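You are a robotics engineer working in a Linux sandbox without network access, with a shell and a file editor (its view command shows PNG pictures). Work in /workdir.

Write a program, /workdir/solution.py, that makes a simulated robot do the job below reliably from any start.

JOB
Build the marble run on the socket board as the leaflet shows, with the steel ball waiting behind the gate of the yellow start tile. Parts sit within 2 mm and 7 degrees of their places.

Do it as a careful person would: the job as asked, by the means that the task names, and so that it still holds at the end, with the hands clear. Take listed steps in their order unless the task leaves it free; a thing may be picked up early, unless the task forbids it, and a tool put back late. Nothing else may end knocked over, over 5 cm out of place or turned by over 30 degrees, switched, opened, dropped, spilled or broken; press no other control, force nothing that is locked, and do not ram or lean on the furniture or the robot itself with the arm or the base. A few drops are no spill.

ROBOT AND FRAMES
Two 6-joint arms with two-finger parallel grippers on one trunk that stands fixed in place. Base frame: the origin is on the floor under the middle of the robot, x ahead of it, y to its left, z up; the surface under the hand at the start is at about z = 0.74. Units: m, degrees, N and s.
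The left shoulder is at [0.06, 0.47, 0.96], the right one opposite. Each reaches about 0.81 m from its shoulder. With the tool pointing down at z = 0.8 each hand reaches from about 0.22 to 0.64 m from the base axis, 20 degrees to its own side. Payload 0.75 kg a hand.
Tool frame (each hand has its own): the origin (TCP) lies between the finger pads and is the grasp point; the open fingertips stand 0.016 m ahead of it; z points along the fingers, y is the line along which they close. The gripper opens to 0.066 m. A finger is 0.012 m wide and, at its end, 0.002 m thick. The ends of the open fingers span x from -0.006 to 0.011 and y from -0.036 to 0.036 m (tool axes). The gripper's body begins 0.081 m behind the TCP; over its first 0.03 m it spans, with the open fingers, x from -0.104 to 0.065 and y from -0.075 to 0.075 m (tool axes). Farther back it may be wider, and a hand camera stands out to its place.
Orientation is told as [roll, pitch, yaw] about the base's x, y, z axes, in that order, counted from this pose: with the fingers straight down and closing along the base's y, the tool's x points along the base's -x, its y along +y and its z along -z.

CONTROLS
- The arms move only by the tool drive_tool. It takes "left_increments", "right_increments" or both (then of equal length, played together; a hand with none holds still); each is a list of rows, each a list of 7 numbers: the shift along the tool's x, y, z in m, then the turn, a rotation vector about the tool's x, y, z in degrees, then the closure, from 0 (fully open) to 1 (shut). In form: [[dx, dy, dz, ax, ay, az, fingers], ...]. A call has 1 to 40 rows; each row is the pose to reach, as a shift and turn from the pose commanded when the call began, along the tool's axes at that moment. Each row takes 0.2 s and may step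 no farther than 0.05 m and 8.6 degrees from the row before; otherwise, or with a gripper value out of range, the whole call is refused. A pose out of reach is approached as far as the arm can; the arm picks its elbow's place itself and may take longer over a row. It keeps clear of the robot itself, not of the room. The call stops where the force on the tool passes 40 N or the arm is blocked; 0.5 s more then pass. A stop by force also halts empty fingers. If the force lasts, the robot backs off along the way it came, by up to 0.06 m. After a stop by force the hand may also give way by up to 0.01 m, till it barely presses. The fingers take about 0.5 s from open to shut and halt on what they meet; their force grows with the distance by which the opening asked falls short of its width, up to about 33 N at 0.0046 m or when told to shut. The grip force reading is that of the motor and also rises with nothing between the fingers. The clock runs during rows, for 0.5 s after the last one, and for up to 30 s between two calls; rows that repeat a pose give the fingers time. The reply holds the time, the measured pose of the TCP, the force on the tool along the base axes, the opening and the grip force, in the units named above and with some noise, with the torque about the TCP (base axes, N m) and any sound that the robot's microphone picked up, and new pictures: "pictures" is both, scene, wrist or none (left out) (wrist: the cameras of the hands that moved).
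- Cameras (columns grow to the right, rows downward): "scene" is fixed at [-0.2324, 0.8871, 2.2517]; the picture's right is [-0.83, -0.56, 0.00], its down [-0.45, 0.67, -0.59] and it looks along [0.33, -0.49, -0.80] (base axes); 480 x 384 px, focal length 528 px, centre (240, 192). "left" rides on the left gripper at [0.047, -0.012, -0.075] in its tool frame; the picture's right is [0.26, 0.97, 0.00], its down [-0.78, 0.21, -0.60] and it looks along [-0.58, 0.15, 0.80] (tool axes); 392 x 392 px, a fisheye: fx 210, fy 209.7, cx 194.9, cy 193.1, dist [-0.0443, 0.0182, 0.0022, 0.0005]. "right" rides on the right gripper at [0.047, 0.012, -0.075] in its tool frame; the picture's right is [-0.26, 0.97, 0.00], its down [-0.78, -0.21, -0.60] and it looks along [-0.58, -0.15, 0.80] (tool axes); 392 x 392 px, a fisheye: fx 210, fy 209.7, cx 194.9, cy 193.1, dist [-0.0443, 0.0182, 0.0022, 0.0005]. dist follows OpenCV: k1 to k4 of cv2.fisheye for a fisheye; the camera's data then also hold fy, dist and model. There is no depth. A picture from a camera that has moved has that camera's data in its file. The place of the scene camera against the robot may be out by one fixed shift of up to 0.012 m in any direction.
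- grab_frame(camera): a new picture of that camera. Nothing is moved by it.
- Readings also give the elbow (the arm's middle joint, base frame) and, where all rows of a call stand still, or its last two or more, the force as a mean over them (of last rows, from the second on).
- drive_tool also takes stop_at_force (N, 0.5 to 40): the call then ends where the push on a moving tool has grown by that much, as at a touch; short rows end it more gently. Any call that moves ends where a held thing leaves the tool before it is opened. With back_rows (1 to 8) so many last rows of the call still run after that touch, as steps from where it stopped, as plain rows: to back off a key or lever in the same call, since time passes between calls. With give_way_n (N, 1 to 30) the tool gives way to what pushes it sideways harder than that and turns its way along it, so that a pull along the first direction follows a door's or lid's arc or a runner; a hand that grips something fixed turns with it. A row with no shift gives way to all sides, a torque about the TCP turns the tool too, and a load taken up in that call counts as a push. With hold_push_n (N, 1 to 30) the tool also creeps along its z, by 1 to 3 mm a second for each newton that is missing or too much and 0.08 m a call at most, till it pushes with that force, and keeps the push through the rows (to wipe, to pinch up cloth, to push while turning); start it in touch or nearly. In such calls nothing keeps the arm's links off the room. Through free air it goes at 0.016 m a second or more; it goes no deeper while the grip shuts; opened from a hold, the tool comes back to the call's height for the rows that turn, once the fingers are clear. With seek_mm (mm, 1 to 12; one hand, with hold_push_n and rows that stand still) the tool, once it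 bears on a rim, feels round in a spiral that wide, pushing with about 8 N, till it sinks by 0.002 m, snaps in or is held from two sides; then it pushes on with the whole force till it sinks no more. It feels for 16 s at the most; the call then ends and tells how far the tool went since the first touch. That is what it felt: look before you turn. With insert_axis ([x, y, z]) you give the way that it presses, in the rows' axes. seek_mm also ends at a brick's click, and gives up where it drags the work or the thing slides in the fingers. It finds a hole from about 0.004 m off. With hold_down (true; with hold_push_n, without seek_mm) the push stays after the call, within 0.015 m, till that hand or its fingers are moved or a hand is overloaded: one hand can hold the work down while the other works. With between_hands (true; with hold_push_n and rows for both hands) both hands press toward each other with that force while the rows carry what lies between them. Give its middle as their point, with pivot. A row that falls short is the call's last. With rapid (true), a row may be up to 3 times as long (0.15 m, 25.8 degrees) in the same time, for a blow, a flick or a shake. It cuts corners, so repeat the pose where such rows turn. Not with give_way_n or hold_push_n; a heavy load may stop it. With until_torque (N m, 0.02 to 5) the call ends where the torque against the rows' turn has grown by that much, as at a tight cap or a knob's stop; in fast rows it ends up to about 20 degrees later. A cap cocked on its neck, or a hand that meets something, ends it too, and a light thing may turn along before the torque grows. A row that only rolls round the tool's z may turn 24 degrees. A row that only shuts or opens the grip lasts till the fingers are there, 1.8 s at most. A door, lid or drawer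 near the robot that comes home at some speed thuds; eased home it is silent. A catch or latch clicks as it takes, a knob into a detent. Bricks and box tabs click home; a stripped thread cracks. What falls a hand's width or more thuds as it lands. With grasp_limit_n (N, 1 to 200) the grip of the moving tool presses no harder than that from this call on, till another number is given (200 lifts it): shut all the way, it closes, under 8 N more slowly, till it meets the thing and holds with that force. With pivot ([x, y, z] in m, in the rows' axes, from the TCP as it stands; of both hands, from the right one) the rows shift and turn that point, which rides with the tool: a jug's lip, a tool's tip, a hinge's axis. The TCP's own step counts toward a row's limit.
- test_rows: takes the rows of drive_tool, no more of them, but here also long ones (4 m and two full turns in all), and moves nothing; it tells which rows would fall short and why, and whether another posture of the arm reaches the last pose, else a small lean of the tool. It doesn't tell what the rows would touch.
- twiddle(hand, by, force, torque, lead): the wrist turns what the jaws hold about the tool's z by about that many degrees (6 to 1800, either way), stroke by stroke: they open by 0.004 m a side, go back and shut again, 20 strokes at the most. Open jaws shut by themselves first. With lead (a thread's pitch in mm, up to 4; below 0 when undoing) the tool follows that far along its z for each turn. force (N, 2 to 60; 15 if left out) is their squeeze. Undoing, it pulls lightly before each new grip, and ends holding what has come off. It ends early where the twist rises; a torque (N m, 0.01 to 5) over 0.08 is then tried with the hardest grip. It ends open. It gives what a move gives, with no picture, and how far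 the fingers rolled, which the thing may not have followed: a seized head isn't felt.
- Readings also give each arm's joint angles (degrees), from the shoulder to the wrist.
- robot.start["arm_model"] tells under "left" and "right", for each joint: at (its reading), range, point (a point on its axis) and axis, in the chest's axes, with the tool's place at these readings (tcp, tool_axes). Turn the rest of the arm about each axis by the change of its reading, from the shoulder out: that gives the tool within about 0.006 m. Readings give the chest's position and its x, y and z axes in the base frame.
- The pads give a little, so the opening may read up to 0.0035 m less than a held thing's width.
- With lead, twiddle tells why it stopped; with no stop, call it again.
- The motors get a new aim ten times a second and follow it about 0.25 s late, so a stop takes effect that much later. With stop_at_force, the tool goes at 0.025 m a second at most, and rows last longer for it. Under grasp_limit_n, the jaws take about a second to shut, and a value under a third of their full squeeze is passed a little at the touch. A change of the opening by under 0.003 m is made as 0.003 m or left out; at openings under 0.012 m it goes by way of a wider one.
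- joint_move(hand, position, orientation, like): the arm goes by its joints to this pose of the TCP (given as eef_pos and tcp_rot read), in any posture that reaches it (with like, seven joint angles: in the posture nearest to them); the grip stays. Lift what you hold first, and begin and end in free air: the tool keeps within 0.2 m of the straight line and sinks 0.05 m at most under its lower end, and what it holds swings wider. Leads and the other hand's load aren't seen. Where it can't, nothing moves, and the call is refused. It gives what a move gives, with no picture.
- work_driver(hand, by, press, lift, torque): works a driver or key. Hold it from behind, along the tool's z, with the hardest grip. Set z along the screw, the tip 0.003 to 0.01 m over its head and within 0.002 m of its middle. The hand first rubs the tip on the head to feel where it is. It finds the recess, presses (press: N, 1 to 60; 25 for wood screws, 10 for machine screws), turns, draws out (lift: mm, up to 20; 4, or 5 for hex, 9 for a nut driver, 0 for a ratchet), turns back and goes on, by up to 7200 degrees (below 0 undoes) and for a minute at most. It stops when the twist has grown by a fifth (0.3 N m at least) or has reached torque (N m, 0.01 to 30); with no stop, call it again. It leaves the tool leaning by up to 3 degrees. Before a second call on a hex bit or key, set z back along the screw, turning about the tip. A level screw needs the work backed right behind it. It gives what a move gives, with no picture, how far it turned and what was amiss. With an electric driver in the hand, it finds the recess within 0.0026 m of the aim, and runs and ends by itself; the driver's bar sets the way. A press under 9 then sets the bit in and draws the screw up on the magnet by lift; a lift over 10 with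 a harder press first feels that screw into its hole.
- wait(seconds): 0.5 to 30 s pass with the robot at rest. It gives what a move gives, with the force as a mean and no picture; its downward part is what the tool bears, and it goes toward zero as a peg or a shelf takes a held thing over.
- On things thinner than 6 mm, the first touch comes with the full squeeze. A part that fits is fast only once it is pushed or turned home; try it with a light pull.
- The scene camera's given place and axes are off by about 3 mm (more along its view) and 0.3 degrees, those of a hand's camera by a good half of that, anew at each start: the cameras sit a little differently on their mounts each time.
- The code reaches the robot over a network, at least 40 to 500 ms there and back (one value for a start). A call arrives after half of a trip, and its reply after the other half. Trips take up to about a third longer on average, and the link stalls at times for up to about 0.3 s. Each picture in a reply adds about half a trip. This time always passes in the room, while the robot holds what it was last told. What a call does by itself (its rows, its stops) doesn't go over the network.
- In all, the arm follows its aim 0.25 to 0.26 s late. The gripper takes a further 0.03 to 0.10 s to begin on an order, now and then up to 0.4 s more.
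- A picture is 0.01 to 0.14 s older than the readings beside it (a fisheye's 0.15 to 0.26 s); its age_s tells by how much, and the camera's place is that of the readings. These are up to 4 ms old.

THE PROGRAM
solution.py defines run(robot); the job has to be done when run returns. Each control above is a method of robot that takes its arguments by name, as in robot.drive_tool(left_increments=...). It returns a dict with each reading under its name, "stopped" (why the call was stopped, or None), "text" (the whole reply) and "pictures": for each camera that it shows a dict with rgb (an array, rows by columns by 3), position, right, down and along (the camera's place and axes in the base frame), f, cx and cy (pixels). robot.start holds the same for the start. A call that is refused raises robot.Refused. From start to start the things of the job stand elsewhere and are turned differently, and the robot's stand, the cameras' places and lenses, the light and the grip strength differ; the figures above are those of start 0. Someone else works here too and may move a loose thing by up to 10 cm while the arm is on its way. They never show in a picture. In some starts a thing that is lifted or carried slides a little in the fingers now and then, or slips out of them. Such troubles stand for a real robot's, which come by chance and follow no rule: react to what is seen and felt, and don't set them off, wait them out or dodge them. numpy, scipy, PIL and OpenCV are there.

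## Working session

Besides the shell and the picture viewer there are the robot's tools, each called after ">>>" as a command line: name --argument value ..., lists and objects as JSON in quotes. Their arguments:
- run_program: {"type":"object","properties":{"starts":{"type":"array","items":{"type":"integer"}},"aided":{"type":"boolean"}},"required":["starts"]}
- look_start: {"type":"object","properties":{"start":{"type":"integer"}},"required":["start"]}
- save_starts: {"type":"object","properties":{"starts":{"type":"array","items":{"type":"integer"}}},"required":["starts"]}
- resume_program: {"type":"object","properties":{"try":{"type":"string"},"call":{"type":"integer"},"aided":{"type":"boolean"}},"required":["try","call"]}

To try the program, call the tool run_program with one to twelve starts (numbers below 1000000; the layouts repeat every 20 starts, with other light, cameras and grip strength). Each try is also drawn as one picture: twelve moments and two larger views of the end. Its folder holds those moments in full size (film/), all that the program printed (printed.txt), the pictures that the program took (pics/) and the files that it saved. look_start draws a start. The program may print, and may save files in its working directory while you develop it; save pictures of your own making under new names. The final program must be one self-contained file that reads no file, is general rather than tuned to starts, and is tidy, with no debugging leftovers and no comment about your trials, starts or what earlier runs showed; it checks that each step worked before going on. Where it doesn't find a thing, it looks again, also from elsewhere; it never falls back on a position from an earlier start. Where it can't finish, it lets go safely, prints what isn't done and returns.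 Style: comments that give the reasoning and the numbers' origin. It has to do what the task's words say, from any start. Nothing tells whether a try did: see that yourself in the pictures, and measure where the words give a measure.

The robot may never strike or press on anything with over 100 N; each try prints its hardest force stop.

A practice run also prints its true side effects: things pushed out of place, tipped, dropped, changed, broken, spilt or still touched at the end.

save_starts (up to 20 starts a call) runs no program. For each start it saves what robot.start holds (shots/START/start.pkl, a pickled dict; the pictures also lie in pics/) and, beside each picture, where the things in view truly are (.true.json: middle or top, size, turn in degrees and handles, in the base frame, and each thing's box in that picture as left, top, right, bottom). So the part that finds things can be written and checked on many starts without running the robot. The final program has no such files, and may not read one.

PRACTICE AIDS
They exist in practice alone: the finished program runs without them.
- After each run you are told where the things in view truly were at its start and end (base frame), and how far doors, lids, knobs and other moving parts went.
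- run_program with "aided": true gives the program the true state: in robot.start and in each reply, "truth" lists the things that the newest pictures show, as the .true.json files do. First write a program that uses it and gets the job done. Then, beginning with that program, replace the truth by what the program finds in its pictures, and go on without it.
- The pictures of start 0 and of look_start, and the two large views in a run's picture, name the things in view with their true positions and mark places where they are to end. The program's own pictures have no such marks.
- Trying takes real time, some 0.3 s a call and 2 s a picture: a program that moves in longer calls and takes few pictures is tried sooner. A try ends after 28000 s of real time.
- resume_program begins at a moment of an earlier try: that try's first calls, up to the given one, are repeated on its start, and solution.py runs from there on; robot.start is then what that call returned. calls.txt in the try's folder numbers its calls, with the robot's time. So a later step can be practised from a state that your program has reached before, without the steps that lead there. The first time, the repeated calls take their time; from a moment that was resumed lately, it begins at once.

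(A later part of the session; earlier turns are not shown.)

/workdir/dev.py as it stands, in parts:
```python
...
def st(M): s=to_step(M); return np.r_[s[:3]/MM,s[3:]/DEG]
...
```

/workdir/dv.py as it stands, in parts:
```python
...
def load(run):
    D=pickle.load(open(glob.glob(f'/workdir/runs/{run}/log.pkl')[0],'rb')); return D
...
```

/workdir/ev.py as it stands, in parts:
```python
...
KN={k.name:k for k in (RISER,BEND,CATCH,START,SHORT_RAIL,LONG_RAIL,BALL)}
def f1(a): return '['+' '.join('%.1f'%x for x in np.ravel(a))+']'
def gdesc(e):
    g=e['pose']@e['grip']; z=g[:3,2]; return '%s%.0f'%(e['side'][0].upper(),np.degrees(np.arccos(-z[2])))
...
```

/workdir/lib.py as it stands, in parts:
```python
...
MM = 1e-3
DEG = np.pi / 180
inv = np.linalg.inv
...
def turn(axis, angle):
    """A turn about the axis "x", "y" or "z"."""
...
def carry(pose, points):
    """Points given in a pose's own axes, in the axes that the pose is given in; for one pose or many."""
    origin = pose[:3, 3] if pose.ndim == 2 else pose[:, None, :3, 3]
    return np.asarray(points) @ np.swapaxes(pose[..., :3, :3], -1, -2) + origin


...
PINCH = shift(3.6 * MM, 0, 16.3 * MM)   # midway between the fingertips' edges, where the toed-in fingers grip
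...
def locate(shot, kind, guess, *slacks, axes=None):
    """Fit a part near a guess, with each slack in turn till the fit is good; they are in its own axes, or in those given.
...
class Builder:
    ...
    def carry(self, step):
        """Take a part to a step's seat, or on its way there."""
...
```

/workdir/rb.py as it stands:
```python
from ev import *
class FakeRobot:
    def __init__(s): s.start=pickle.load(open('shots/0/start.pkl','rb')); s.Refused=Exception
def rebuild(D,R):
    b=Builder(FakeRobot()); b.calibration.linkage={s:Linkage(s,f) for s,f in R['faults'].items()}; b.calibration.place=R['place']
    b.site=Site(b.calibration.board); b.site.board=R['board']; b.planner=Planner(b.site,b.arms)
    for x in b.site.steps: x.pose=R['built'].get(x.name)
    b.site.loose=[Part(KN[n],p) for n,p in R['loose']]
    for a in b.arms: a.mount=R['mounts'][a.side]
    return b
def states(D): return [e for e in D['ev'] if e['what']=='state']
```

View /workdir/v/a.png

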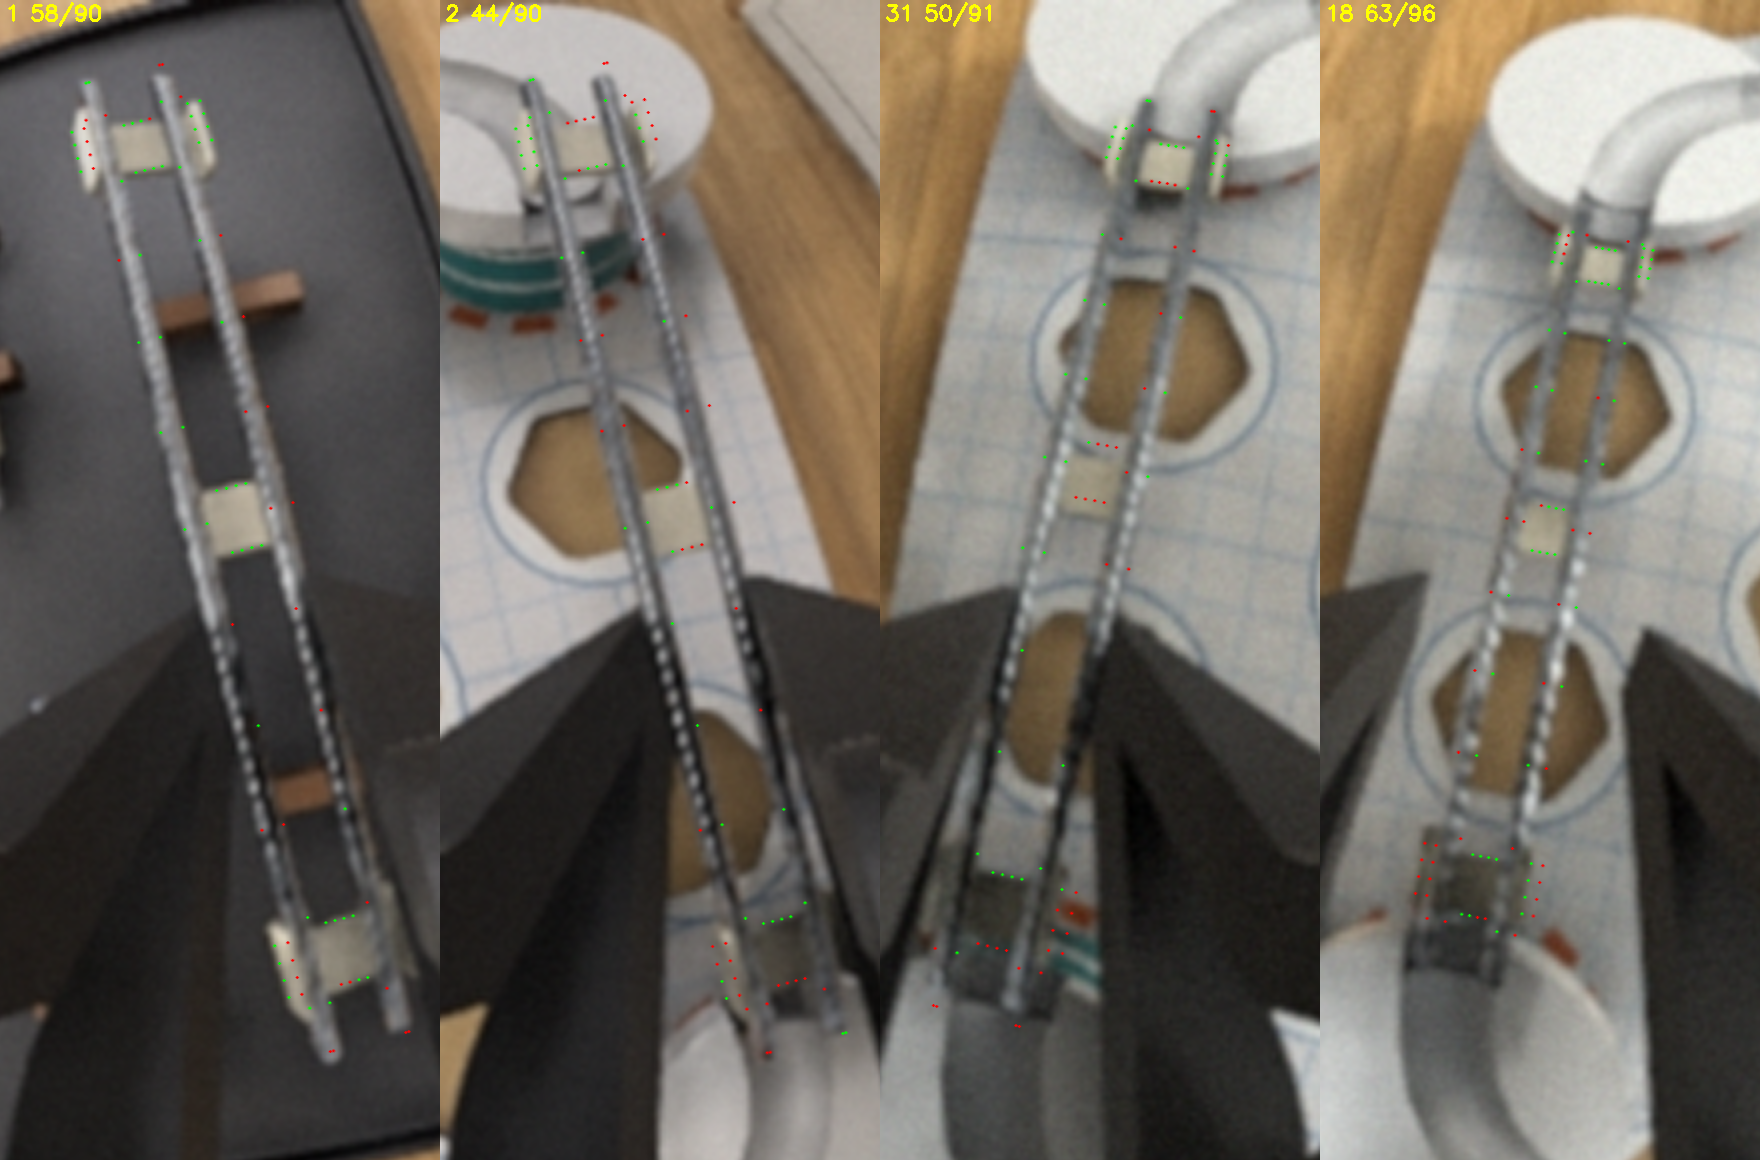

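```bash
cd /workdir; export OMP_NUM_THREADS=1 OPENBLAS_NUM_THREADS=1; cat > t28.py <<'E'
# held rails refitted with a free roll: where the rods cross the fingers
from rb import *
for r in sys.argv[1:]:
    D=load(r)
    for e in D['ev']:
        if e['what']=='approach': print('\n',r[:11],'grip tilt %.0f roll %.0f'%(np.degrees(np.arcsin(-e['grip'][2,0])),np.degrees(np.arcsin(e['grip'][2,1])))) if 'rail' in e['step'] else 0
        if e['what']=='locate' and 'rail' in e['kind'] and e['phase'] in('pick','insert','put_down'):
            S=D['shots'][e['shot']]; s=mk(S); kind=KN[e['kind']]; ax=e['kw']['axes']
            f=max((locate(s,kind,ax@turn('x',a*DEG)@inv(ax)@e['guess'],np.array([2*MM,0.5*MM,2*MM,6*DEG,2*DEG,0.7*DEG]),axes=ax) for a in(-20,0,20)),key=lambda f:2*f.matched-f.shown)
            pin=S['tool']@PINCH; H=inv(pin)@f.pose; d=H[:3,0]*np.sign(H[0,0]); rods=[]
            for y in(-5,5):
                p=carry(H,(0,y*MM,0)); rods.append(p-d*p[0]/d[0])
            rods.sort(key=lambda p:p[1])
            print('   #%d gap %.1f was %d/%d now %d/%d rods(y,z)'%(e['shot'],S['gap']*1e3,*e['fit'][2:],f.matched,f.shown),f1(np.array(rods)[:,1:]*1e3),'tilt %.1f yaw %.1f'%(np.degrees(np.arctan2(d[2],d[0])),np.degrees(np.arcsin(d[1]))),'along %.1f'%(H[:3,3]@d*1e3),flush=True)
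E
timeout 500 python3 t28.py 021_start67 020_start74 019_start74
```

```text
 021_start67 grip tilt -25 roll 5
   #1 gap 11.1 was 58/90 now 71/90 rods(y,z) [-4.5 -8.8 4.7 -4.4] tilt 25.7 yaw -0.5 along 13.0
   #2 gap 11.1 was 44/90 now 54/89 rods(y,z) [-4.3 -9.0 5.1 -5.2] tilt 26.0 yaw -0.3 along 13.2

 021_start67 grip tilt -25 roll 5
   #14 gap 11.9 was 75/94 now 76/94 rods(y,z) [-4.9 -6.9 4.9 -4.7] tilt 25.6 yaw 0.2 along 11.5
   #15 gap 11.9 was 56/92 now 61/92 rods(y,z) [-4.7 -8.2 4.9 -5.3] tilt 26.6 yaw -0.1 along 11.6
   #16 gap 11.9 was 61/91 now 68/94 rods(y,z) [-5.0 -6.2 5.0 -6.3] tilt 26.4 yaw 0.5 along 11.5

 021_start67 grip tilt -29 roll -15
   #20 gap 11.9 was 60/95 now 59/96 rods(y,z) [-4.9 -1.8 4.9 -4.4] tilt 32.3 yaw -0.8 along 21.6
   #21 gap 11.9 was 65/97 now 68/96 rods(y,z) [-5.0 -1.7 4.8 -4.6] tilt 31.2 yaw -0.9 along 21.1
   #22 gap 11.9 was 64/97 now 66/94 rods(y,z) [-4.9 -2.4 4.7 -5.7] tilt 32.1 yaw -0.6 along 21.1

 021_start67 grip tilt -29 roll -10
   #25 gap 11.9 was 58/95 now 59/95 rods(y,z) [-4.8 -1.5 5.1 -3.1] tilt 29.3 yaw -0.4 along 19.7
   #26 gap 11.9 was 54/93 now 55/93 rods(y,z) [-5.0 -6.4 4.9 -8.4] tilt 33.4 yaw -0.1 along 21.0
   #27 gap 11.9 was 66/93 now 71/93 rods(y,z) [-5.0 -1.9 4.6 -5.2] tilt 31.2 yaw 0.3 along 19.7
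   #28 gap 11.9 was 55/93 now 66/93 rods(y,z) [-4.9 -2.5 4.7 -5.7] tilt 31.7 yaw 0.4 along 19.8
   #29 gap 11.9 was 65/91 now 67/93 rods(y,z) [-5.2 -5.7 4.7 -7.8] tilt 33.0 yaw 0.2 along 19.1
   #30 gap 11.9 was 56/91 now 59/94 rods(y,z) [-5.1 -6.9 4.7 -8.9] tilt 34.6 yaw 0.2 along 20.3
   #31 gap 11.9 was 50/91 now 63/93 rods(y,z) [-5.0 -2.7 4.6 -6.0] tilt 32.5 yaw 0.3 along 19.6

 020_start74 grip tilt -15 roll 5
   #1 gap 12.2 was 76/88 now 75/88 rods(y,z) [-4.9 -5.8 5.1 -5.1] tilt 15.4 yaw 0.0 along 20.5
   #2 gap 12.2 was 64/88 now 68/88 rods(y,z) [-5.1 -6.0 4.8 -4.9] tilt 14.5 yaw 0.3 along 20.0
   #3 gap 12.2 was 70/88 now 72/88 rods(y,z) [-5.0 -5.4 5.0 -5.0] tilt 15.7 yaw 0.0 along 20.5

 020_start74 grip tilt 21 roll -30

 019_start74 grip tilt -15 roll 5
   #1 gap 11.9 was 67/91 now 76/87 rods(y,z) [-4.9 -6.4 5.0 -4.6] tilt 16.4 yaw 0.6 along 20.0
   #2 gap 11.9 was 69/90 now 69/88 rods(y,z) [-5.0 -6.5 4.8 -4.1] tilt 15.6 yaw 0.7 along 19.5
   #3 gap 11.9 was 63/90 now 64/91 rods(y,z) [-5.1 -5.6 4.9 -5.2] tilt 16.6 yaw 0.6 along 20.0
   #4 gap 11.9 was 58/90 now 66/89 rods(y,z) [-4.5 -7.9 5.1 -5.0] tilt 17.0 yaw -0.2 along 20.0
   #5 gap 11.9 was 64/90 now 72/90 rods(y,z) [-4.5 -6.2 5.2 -3.9] tilt 16.4 yaw -0.2 along 20.2
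```

```bash
cd /workdir; export OMP_NUM_THREADS=1 OPENBLAS_NUM_THREADS=1; cat > t29.py <<'E'
# where the fingers were as they shut, against the plan
from rb import *
for r in sys.argv[2:]:
    D=load(r); leg=None
    for e in D['ev']:
        if e['what']=='approach': leg=e
        if e['what']=='set_gap' and e['asked']==0 and e['phase']=='pick' and sys.argv[1] in e['step']:
            want=leg['pose']@leg['grip']@PINCH
            print(r[:11],e['step'][-8:],gdesc(leg),'pinch off (tool axes)',f1(st(inv(want)@e['tool']@PINCH)),'z %.1f part z %.1f gap %.1f'%((e['tool']@PINCH-want)[2,3]*1e3,leg['pose'][2,3]*1e3,e['gap']*1e3))
E
python3 t29.py rail 021_start67 020_start74 019_start74 017_start67 017_start74 017_start63 017_start61 015_start47
```

```text
021_start67 r 2 to 3 R25 pinch off (tool axes) [0.1 -1.7 -1.2 0.1 -0.0 -0.0] z 1.0 part z 752.7 gap 11.1
021_start67 r 2 to 3 R25 pinch off (tool axes) [1.2 -0.3 0.3 0.0 0.1 -0.1] z 0.2 part z 752.6 gap 11.9
021_start67 r 2 to 3 L25 pinch off (tool axes) [0.7 2.9 -0.8 -0.3 0.8 0.2] z 0.2 part z 782.7 gap 11.9
021_start67 r 2 to 3 L23 pinch off (tool axes) [0.1 0.4 0.5 -0.2 -0.1 0.4] z -0.5 part z 781.9 gap 11.9
020_start74 r 2 to 3 R16 pinch off (tool axes) [0.9 -0.2 -0.2 0.1 0.0 0.3] z 0.4 part z 756.2 gap 12.2
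020_start74 r 2 to 3 R44 pinch off (tool axes) [0.7 -1.3 -0.8 0.2 -0.2 -0.1] z 0.8 part z 782.7 gap 2.2
019_start74 r 2 to 3 R16 pinch off (tool axes) [1.7 -0.7 -0.8 0.1 0.1 0.2] z 1.2 part z 756.2 gap 12.2
017_start67 r 2 to 3 R30 pinch off (tool axes) [0.1 1.3 -1.5 -0.1 -0.2 -0.2] z 1.1 part z 752.8 gap 11.9
017_start67 r 2 to 3 R28 pinch off (tool axes) [0.1 0.1 -0.4 -0.0 0.1 -0.0] z 0.3 part z 752.7 gap 12.2
017_start74 r 2 to 3 R36 pinch off (tool axes) [-1.4 0.5 -0.6 -0.1 -0.1 0.1] z 0.9 part z 755.5 gap 11.5
017_start63 r 3 to 4 R25 pinch off (tool axes) [-0.5 0.7 0.7 -0.2 -0.1 -0.3] z -0.4 part z 753.2 gap 12.2
017_start63 r 2 to 3 R20 pinch off (tool axes) [-0.0 0.6 -0.3 -0.2 0.0 0.2] z 0.3 part z 753.2 gap 12.2
017_start63 r 2 to 3 L25 pinch off (tool axes) [-1.4 0.2 -1.5 0.1 -0.1 0.2] z 2.0 part z 743.7 gap 12.2
017_start63 r 1 to 2 R20 pinch off (tool axes) [0.2 0.2 -0.5 0.1 0.0 -0.2] z 0.5 part z 754.2 gap 12.2
017_start63 r 1 to 2 L10 pinch off (tool axes) [0.3 0.2 -0.9 -0.0 0.0 0.1] z 0.9 part z 744.6 gap 12.2
017_start61 r 2 to 3 R31 pinch off (tool axes) [-0.5 -0.1 -0.6 -0.0 0.0 -0.1] z 0.8 part z 757.7 gap 11.9
015_start47 r 2 to 3 R30 pinch off (tool axes) [-0.5 -0.8 -0.4 0.0 -0.1 -0.5] z 0.7 part z 752.4 gap 12.2
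015_start47 r 3 to 4 R0 pinch off (tool axes) [0.6 0.2 -0.1 -0.1 0.1 0.1] z 0.1 part z 753.4 gap 12.2
015_start47 r 1 to 2 R0 pinch off (tool axes) [1.8 -0.5 -0.2 -0.4 0.2 -0.0] z 0.2 part z 753.0 gap 12.2
015_start47 r 1 to 2 L10 pinch off (tool axes) [0.5 -0.1 -1.8 0.1 -0.1 0.0] z 1.7 part z 742.8 gap 12.2
```

```bash
cd /workdir && wc -l src/*.py && cat build.sh && cat dev.py && cat resume.py
```

```text
  100 src/10_geometry.py
  113 src/20_linkage.py
  226 src/30_pictures.py
   85 src/35_hand.py
  110 src/40_board.py
  442 src/45_parts.py
  184 src/50_arm.py
  185 src/55_site.py
  103 src/60_plan.py
  421 src/70_job.py
 1969 total
#!/bin/bash
# build.sh [extra files]: lib.py = src only; solution.py = src + extras
cd /workdir; cat src/*.py > lib.py; cat lib.py "$@" > solution.py


# ---- development harness
import pickle, time, traceback, base64, zlib
LOG=[]; SHOTS=[]; TAG=['','']; EV=[]; ROB=[None]; RESUME=[None]; ONLY=['']; LOOPS=[0]
class Done(Exception): pass
np.set_printoptions(precision=1,suppress=True,linewidth=200)
def st(M): s=to_step(M); return np.r_[s[:3]/MM,s[3:]/DEG]
class Logged:
    def __init__(s,r): s.r=r; s.start=r.start; s.Refused=r.Refused; s.clock=0; s.n=0
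    def __getattr__(s,name):
        def f(**k):
            o=getattr(s.r,name)(**k); s.n+=1; s.clock=o.get('clock',s.clock)
            LOG.append((s.n,name,tuple(TAG),k,{a:b for a,b in o.items() if a not in('pictures',) and (a!='text' or o.get('stopped'))}))
            return o
        return f
def ev(what,**k): EV.append(dict(what=what,n=ROB[0].n,clock=ROB[0].clock,step=TAG[0],phase=TAG[1],shot=len(SHOTS)-1,**k))
_look=Arm.look
def look(self):
    shot=_look(self); p=self.picture
    SHOTS.append(dict(n=self.robot.n,tag=tuple(TAG),side=self.side,q=self.q.copy(),gap=self.gap,tool=self.tool,mount=self.mount,
        pic={k:v for k,v in p.items() if k!='rgb'},png=cv2.imencode('.png',np.asarray(p['rgb']))[1].tobytes()))
    return shot
Arm.look=look
_locate=locate
def locate(shot,kind,guess,*a,**k):
    f=_locate(shot,kind,guess,*a,**k); ev('locate',kind=kind.name,guess=guess,args=a,kw=k,fit=tuple(f),blocks=[tuple(b) for b in shot.blocks]); return f
def _wrap(cls,name,phase=False,rec=None):
    g=getattr(cls,name)
    def f(*a,**k):
        old=TAG[1]
        if phase: TAG[1]=name
        if name=='carry' and ONLY[0] and not any(p in a[1].name for p in ONLY[0].split('|')): raise Done()
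        if name=='carry': TAG[0]=a[1].name; ev('state',**_full(a[0]))
        if name=='straighten': TAG[0]='str'+a[1].name[-1]
        if name=='inspect' and TAG[0][:3]=='str': TAG[0]='final'
        if name=='recover': TAG[0]='recover%d'%ROB[0].n
        n0=ROB[0].n
        try:
            r=g(*a,**k)
            if rec: ev(name,n0=n0,**rec(r,*a,**k))
            return r
        except Trouble as t:
            if not hasattr(t,'seen'): t.seen=1; ev('trouble',text=str(t))
            raise
        finally: TAG[1]=old
    setattr(cls,name,f)
def _state(s): return dict(board=s.board.copy(),built={x.name:x.pose for x in s.built()},loose=[(p.kind.name,p.pose.copy()) for p in s.loose])
def _full(b): return dict(_state(b.site),faults={s:l.faults for s,l in b.calibration.linkage.items()},place=b.calibration.place,
    mounts={a.side:a.mount for a in b.arms},closure={a.side:a.closure for a in b.arms},busy=[a.side for a in b.busy],tries={x.name:x.tries for x in b.site.steps})
_wrap(Builder,'carry')
_carry=Builder.carry
def carry_again(b,step):
    _carry(b,step)
    if step.pose is not None and LOOPS[0]>0:
        LOOPS[0]-=1; b.site.loose.append(Part(step.kind,b.site.board@step.pose)); step.pose=None
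Builder.carry=carry_again
SPOIL=[]
_let_go=Builder.let_go
def let_go(b,arm):
    if TAG[1]=='insert' and SPOIL:
        d=SPOIL.pop(0); arm.move(shift(z=6*MM)@arm.tool,speed=0.03); arm.move(shift(*np.array(d)*MM)@shift(z=-3*MM)@arm.tool,speed=0.03)
    _let_go(b,arm)
Builder.let_go=let_go
for _n in ('calibrate','put_down','recover','insert','examine','free_hands','find_board','inspect','straighten'): _wrap(Builder,_n,True)
_wrap(Builder,'find',True)
_wrap(Site,'scan',True,lambda r,s,shot,kinds:_state(s))
_wrap(Site,'track_seat',True,lambda r,s,shot,step:dict(seat=r))
_wrap(Site,'track_tile',False,lambda r,s,shot,step,*a:dict(ok=r,name=step.name,twist=yaw_of(inv(step.nominal)@step.pose)/DEG))
_wrap(Builder,'approach',True,lambda r,*a:dict(cost=r.cost,side=r.arm.side,grip=r.grip,goal=r.goal,final=r.final,pose=r.part.pose))
_wrap(Builder,'pick',True,lambda r,b,leg:dict(held=leg.part.held,grip=leg.grip,gap=leg.arm.gap))
_wrap(Builder,'range_ball',False,lambda r,b,arm,shot,ball:dict(pose=ball.pose))
def _miss(r,b,arm,step):
    if r is None: return dict(ok=False,miss=np.full(6,np.nan),name=step.name)
    r=r.pose
    return dict(ok=step.pose is not None,name=step.name,miss=st(inv(step.kind.turned_like(b.site.board@step.seat(),r))@r))
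_wrap(Builder,'check',True,_miss)
_wrap(Site,'track_board',rec=lambda r,s,shot,near=None,**k:dict(fit=tuple(r),near=near,**_state(s)))
_wrap(Arm,'line_up',rec=lambda r,arm,held,goal,*a,**k:dict(ok=r,miss=st(inv(goal)@arm.tool@held)))
_wrap(Arm,'lower',rec=lambda r,arm,d,**k:dict(depth=d,tool=arm.tool))
_wrap(Arm,'set_gap',rec=lambda r,arm,g:dict(asked=g,gap=arm.gap,tool=arm.tool))
_wrap(Builder,'finish',rec=lambda r,b:_state(b.site) if b.site else {})
_prepare=Builder.prepare
def prepare(b):
    if RESUME[0] is None: return _prepare(b)
    R=pickle.loads(zlib.decompress(base64.b64decode(RESUME[0]))); kinds={k.name:k for k in KINDS}; N=np.array
    b.calibration.linkage={s:Linkage(s,N(f)) for s,f in R['faults'].items()}; b.calibration.place=N(R['place'])
    b.site=Site(b.calibration.board); b.site.board=N(R['board']); b.planner=Planner(b.site,b.arms)
    for x in b.site.steps:
        if x.name in R['built']: x.pose=N(R['built'][x.name])
        x.tries=R['tries'].get(x.name,int(x.name in R['built']))
    b.site.loose=[Part(kinds[n],N(p)) for n,p in R['loose']]; b.busy=[a for a in b.arms if a.side in R['busy']]
    ROB[0].n=R['n']
    for a in b.arms: a.mount=N(R['mounts'][a.side]); a.closure=R['closure'][a.side]; a.swing(a.q)
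Builder.prepare=prepare
_run=run
def run(robot):
    ROB[0]=Logged(robot)
    try: _run(ROB[0])
    except Done: pass
    except Exception: traceback.print_exc()
    finally:
        pickle.dump(dict(log=LOG,shots=SHOTS,ev=EV),open('log.pkl','wb')); print('clock %.0f calls %d shots %d'%(ROB[0].clock,ROB[0].n,len(SHOTS)))
RESUME[0]='eJytmAtUzOkbx2eSWrlEUtnIIGvEqqaIJv1Km6eUNooSP5mmqRmNpneakUtREhm5L7a1btmzKjZtLa1ttp9dlySUde+yQkttRCTJpf8zM1Jnz/7/J8d/znlP7/R8n9/zfN73eS+/SdRLICxusD6LxYoTCxSEHdwTu7EKgUJE9ILZ2I8mPWYs1P1bKJUJo4g+uK0McNB8tG6xClEM6Rn8KXYVYhFHLpBIORFy2WKOQhYnknN4+JfjQAy0D4gRC2JFxDAYuyzyic5dLFOQXj5CrT1MJpCHEyOa9ObSpA8XmKNt+jEzXUOBevyEXZrTzgaKf3ZxntPywUDV8IyT2XuEIpr0RSHas21MdqDHy9f9LGYBMFPb1i99+zIeqH3gWu4bmorCfiicOrDHt/M8pwDjah61VeIlxke3tyvVm6YBVWfLSjoeMAKFxlxgvfv8S4d6ouuIRLqklRKpgvRPIAO4wSb4XS6JRW57jizi3RA4EBOaDEQiU64m2otDqtM+wEQOEW4cmO4ChWfveu5vyC0HqsBonHdp2QWMPwiFOvvYDg9fKKw5tDdC6P01UNkrL2/ov9gNhWZcKLwbWr/C9Pkp4Lcsctr5mf59LZHmA4UOS4dTJpklKDTvLtG/EvCIBU0GI8GnWoLiqg2TM4FKaJ3tk1WUAy4GRWmcoc37gSkYcLDpsak3xrPEodbZCzs9CpteZP/9NGUdEqx9PCgl1g6FQ5CgaYBxvY/yHvD/sniUZ8Se30ng3OyyWv/FWjkKh344Aa8rgRVNhiEBR0tw9+a4t38CpUznvrF91AoueluUfFv7fUjQs/6338qXY7zhSKCz/93hUQX8svs1wy+uTUOCL7kjTJNbUDiCC/zr4z2SmqaFAP/+aI8D00+7dRJQa5bfgRzTRBSO/HACh64E1jQZhQSfaQlqTI7VPQFmSXqbn9/WCuDX/Jhhp3drNhKMyG/wjczBeKNRqLNXd3g0Af/AmtMl9gcwXrZV4jpur3Mo5OIcXBNapNam9sEqOh7ovuqyXheCr94TjPmoKrInNjQZiwTjtAQ3N9YvkQGzbJhXz83xEnCxKA1dnb3pe2BOjVclRCVexnifo1BnX9XhEQ3qkU6fXRobchqY7F0jj7wpnoTC8Vxw6WelmLbgTi0UNtfzfstTDegkcNnPYrmrW4tQaPtRVWRP7GhijwQ8LcFrvT7OWKyhLy4a/ZidhVUUojg499ocJOCNGhPb9wTGc8Aq0tmTOzzmgQu73z6noS7zkWDjbE7wD/YodMQ5eNXHkT/M9AouqMnDXLe4p3fkw+5aRRM+qorsyUSaOCHBJC1BkEf+egug1rdlftLW0xf4daqW0AfiJiSYTCsjR0/FeJORQGf36fRwGXBbebV2PS757F+NL6nP+KPQGQle/JpmXQpZoDa3ez4tXzXwfT4dVbQQhfwPJ3DsSuBCkylI4KolSFCxt2FxrL3xNCxphwoD8xqbLP1NNAT6Ba8XSjEehQQ6+/oOj3jgt3k4u10oS0WCw2uWTXRSodANCV5XBTyrtJoHanbbS5sdZuVd1sHen2c2pFidRKF7dwmsWLpTMU4sUYg4YaLocI5CIhV1PRum0sQDab7AJG8vcJUee3ACmIbaLfHL3+RAYa2aXbO7fjueDSPXrnujMsfYnoitsx/p8CgAda8JX+gl6eO+k53QY+L9T96gcBrSFBtu2x1+dAm4GCZV1PSyLesyH7qK0tDA/42GR7xo4o000zVHcvsvO1557gMqMSt/il7mJuAXnTe0BRp3rQLrs6zkLV4Y2weFOvvODo+9uAfNiI6y+QtnK9vHvCHR7TwKfbmgNmRTXg8ChoNar1k+cO7p6i7rQzc3+1E4o7s0nHc0MrkgOlLEEQoUQvE/eByJH02+RB5/HPQaI3X6yt64CBpyPZ15n2ZDYV2kv90Y4grUKRvR7im1mhKaiTw6e1anR2HpydlO5yakYa3tlTRaFvyAwlk4O1d5Fclmb52h8IjjnbXXbX7unB1+rxDx3FFV11AY8KE8y0RSqSyOg3c4ueIfPPYkkCazkWeOhmdq46N2tzGY72bJ0e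EZSlAb8La0eRpU4tpxss1oj72F0YM01aa1x3V68BsiQqpHbqsF5nCg+72WgxIUBiPPs20RVOsqN+BfvhS4kWt1t8va+U5bbTEonNtNHqX2ciWVyfDGGEKTeZj1fG5wf5b2yqghkwuEUdrrJqFpsgDNoZjr4d+vxdvkPsZaaqIDn3lVA5OeXx5t0GKJ2XNL8psrNSks1OwczxrG//rdVfQo2V5tdPUYMHMS3KcrH2YCcz3q2iF7r3UoFKAwIsyXs/PMCnzQzvTsh6ax6PpG4reoqRgvjI7HAuzMRqEwrJtQKBVyxZhvOOYrwqcfDVsUNNE8EvNt9A+clXkLmK+tZXtI6nPMd0Flre+KS+gSocn3ybZxvquC0CN43/i9S0uBkp2dJ+WbOQJTltfKcrwdhcJIrD7hnYKIneex83XQsJi0G3mafLO85VkU5jv6kaWHzWkUirufr4QbbMTSXvNFUk6YQColi2gShelLuR3z+xqKjEU/TThz+Qi4Cq1z2/1q8FS8larHk+U/xScs5oKrsajg1bTA0g6PViiSOJ0yme6aC8wfpwYtObG5HIXRXChC/7cND0aDq8a+I9S9w6MZ058820J5eB4KZd1PP4YbbKyto+jIriVDaCJHhlhkyLl6e9fxO2M17xDysln1B4BSLdltuEuAF+k7xbs8m6s0ERXaKTj2VQaUoMdfZkmy1ESgkr/oq7JMnArMFZ9eHpnzHVCoxJFfc2V5o02tM56rbi1JX5r+gq5vm4e8HjAFGYa0WDIB+ihc0l0GUbABdiIESqkilsQlkKW61zWpKEJBltFkOQbc1uZadTTVFzMfMude5Ua8GqlWVD23o/HFKcc7rswmZgswK0rnj6g/hibCqdvUIPICxvux1HZ+jCdQggtXDD1OFgAjW1F9+uBwNjC9DX9vnNBbBdSECa361smTgJnU3+1lW8Ys9BoiutH2OR8Y/0xF9ZhKXORB/PEHTYzPQlFrtueNliMtutciuSRSrCAraBKPQ/dVhrow+oQIqDRrs19Sr0QBk9Jng8EkbgMw37899PZm8SU8on82mFER/wMwuSl91nl7/wiM5+gSMPb1AgoKK+ofVp0EKjb+jxeiZCwa0Z97jldEhgM1aINt0Lcb8ODjeYdtHhrtBExAeNXF53m7gJKWbLUICMB3Qt8Bz2d8860aGKeSq6uEh5+921tipAKhiCTQZKVmN3Q4stXsVQWeJOdqXP2T8b2x7vPVPQb3NQSmzYTPLUvfrpuHxTJlNM7DqgSSyBUjXRJW0WqcgvJkVt2rtO+AqbvhE6I0xOG9G3k1d9LOPkAdymyyLDtbgXOejIEa/852cz0nB+b8NwEvDwsv4m671Wh1PtsPqA326uuvIs+icA0+0fenoFM/Ob8A5l7v8HURg7Au6ws8lrj4bAYmr8msgaM6hMKUblaRGCtlLaa6DjMop5OWN7a6Y6o3E+Y1f5OBqUbvOHfB2hyoLNC3c8vohw9O1aT6eE/D4oowoM4bP3VykM3Eg+5ijvnQhzgmqSF9N7fXbkfhekw10rfy2q6TbZjqoOLG5ltnMNWjKVypaisw+clx/QeHaZaQqtsbvyFL+1tDrFIuIhsSSBoO9HuheNn7rlK7DsKUscvIRppsEi8TaKdVIZeIYsnmBLKFKzbxYYstsFlhs8Zmg80O20RsLtimYvPC5octEJuBD+u//pLhoPklw5Fs/R8Se42ER7ahxOKdRLNj4lVJLNFclvB7pOaXle0+LKVy/H8AawV6Hw=='
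ONLY[0]='2 to 3'; LOOPS[0]=3; MOST_REPEATS=2; SPOIL+=[(2.5,0,0),(-3,0,0),(0,4,0)]
```

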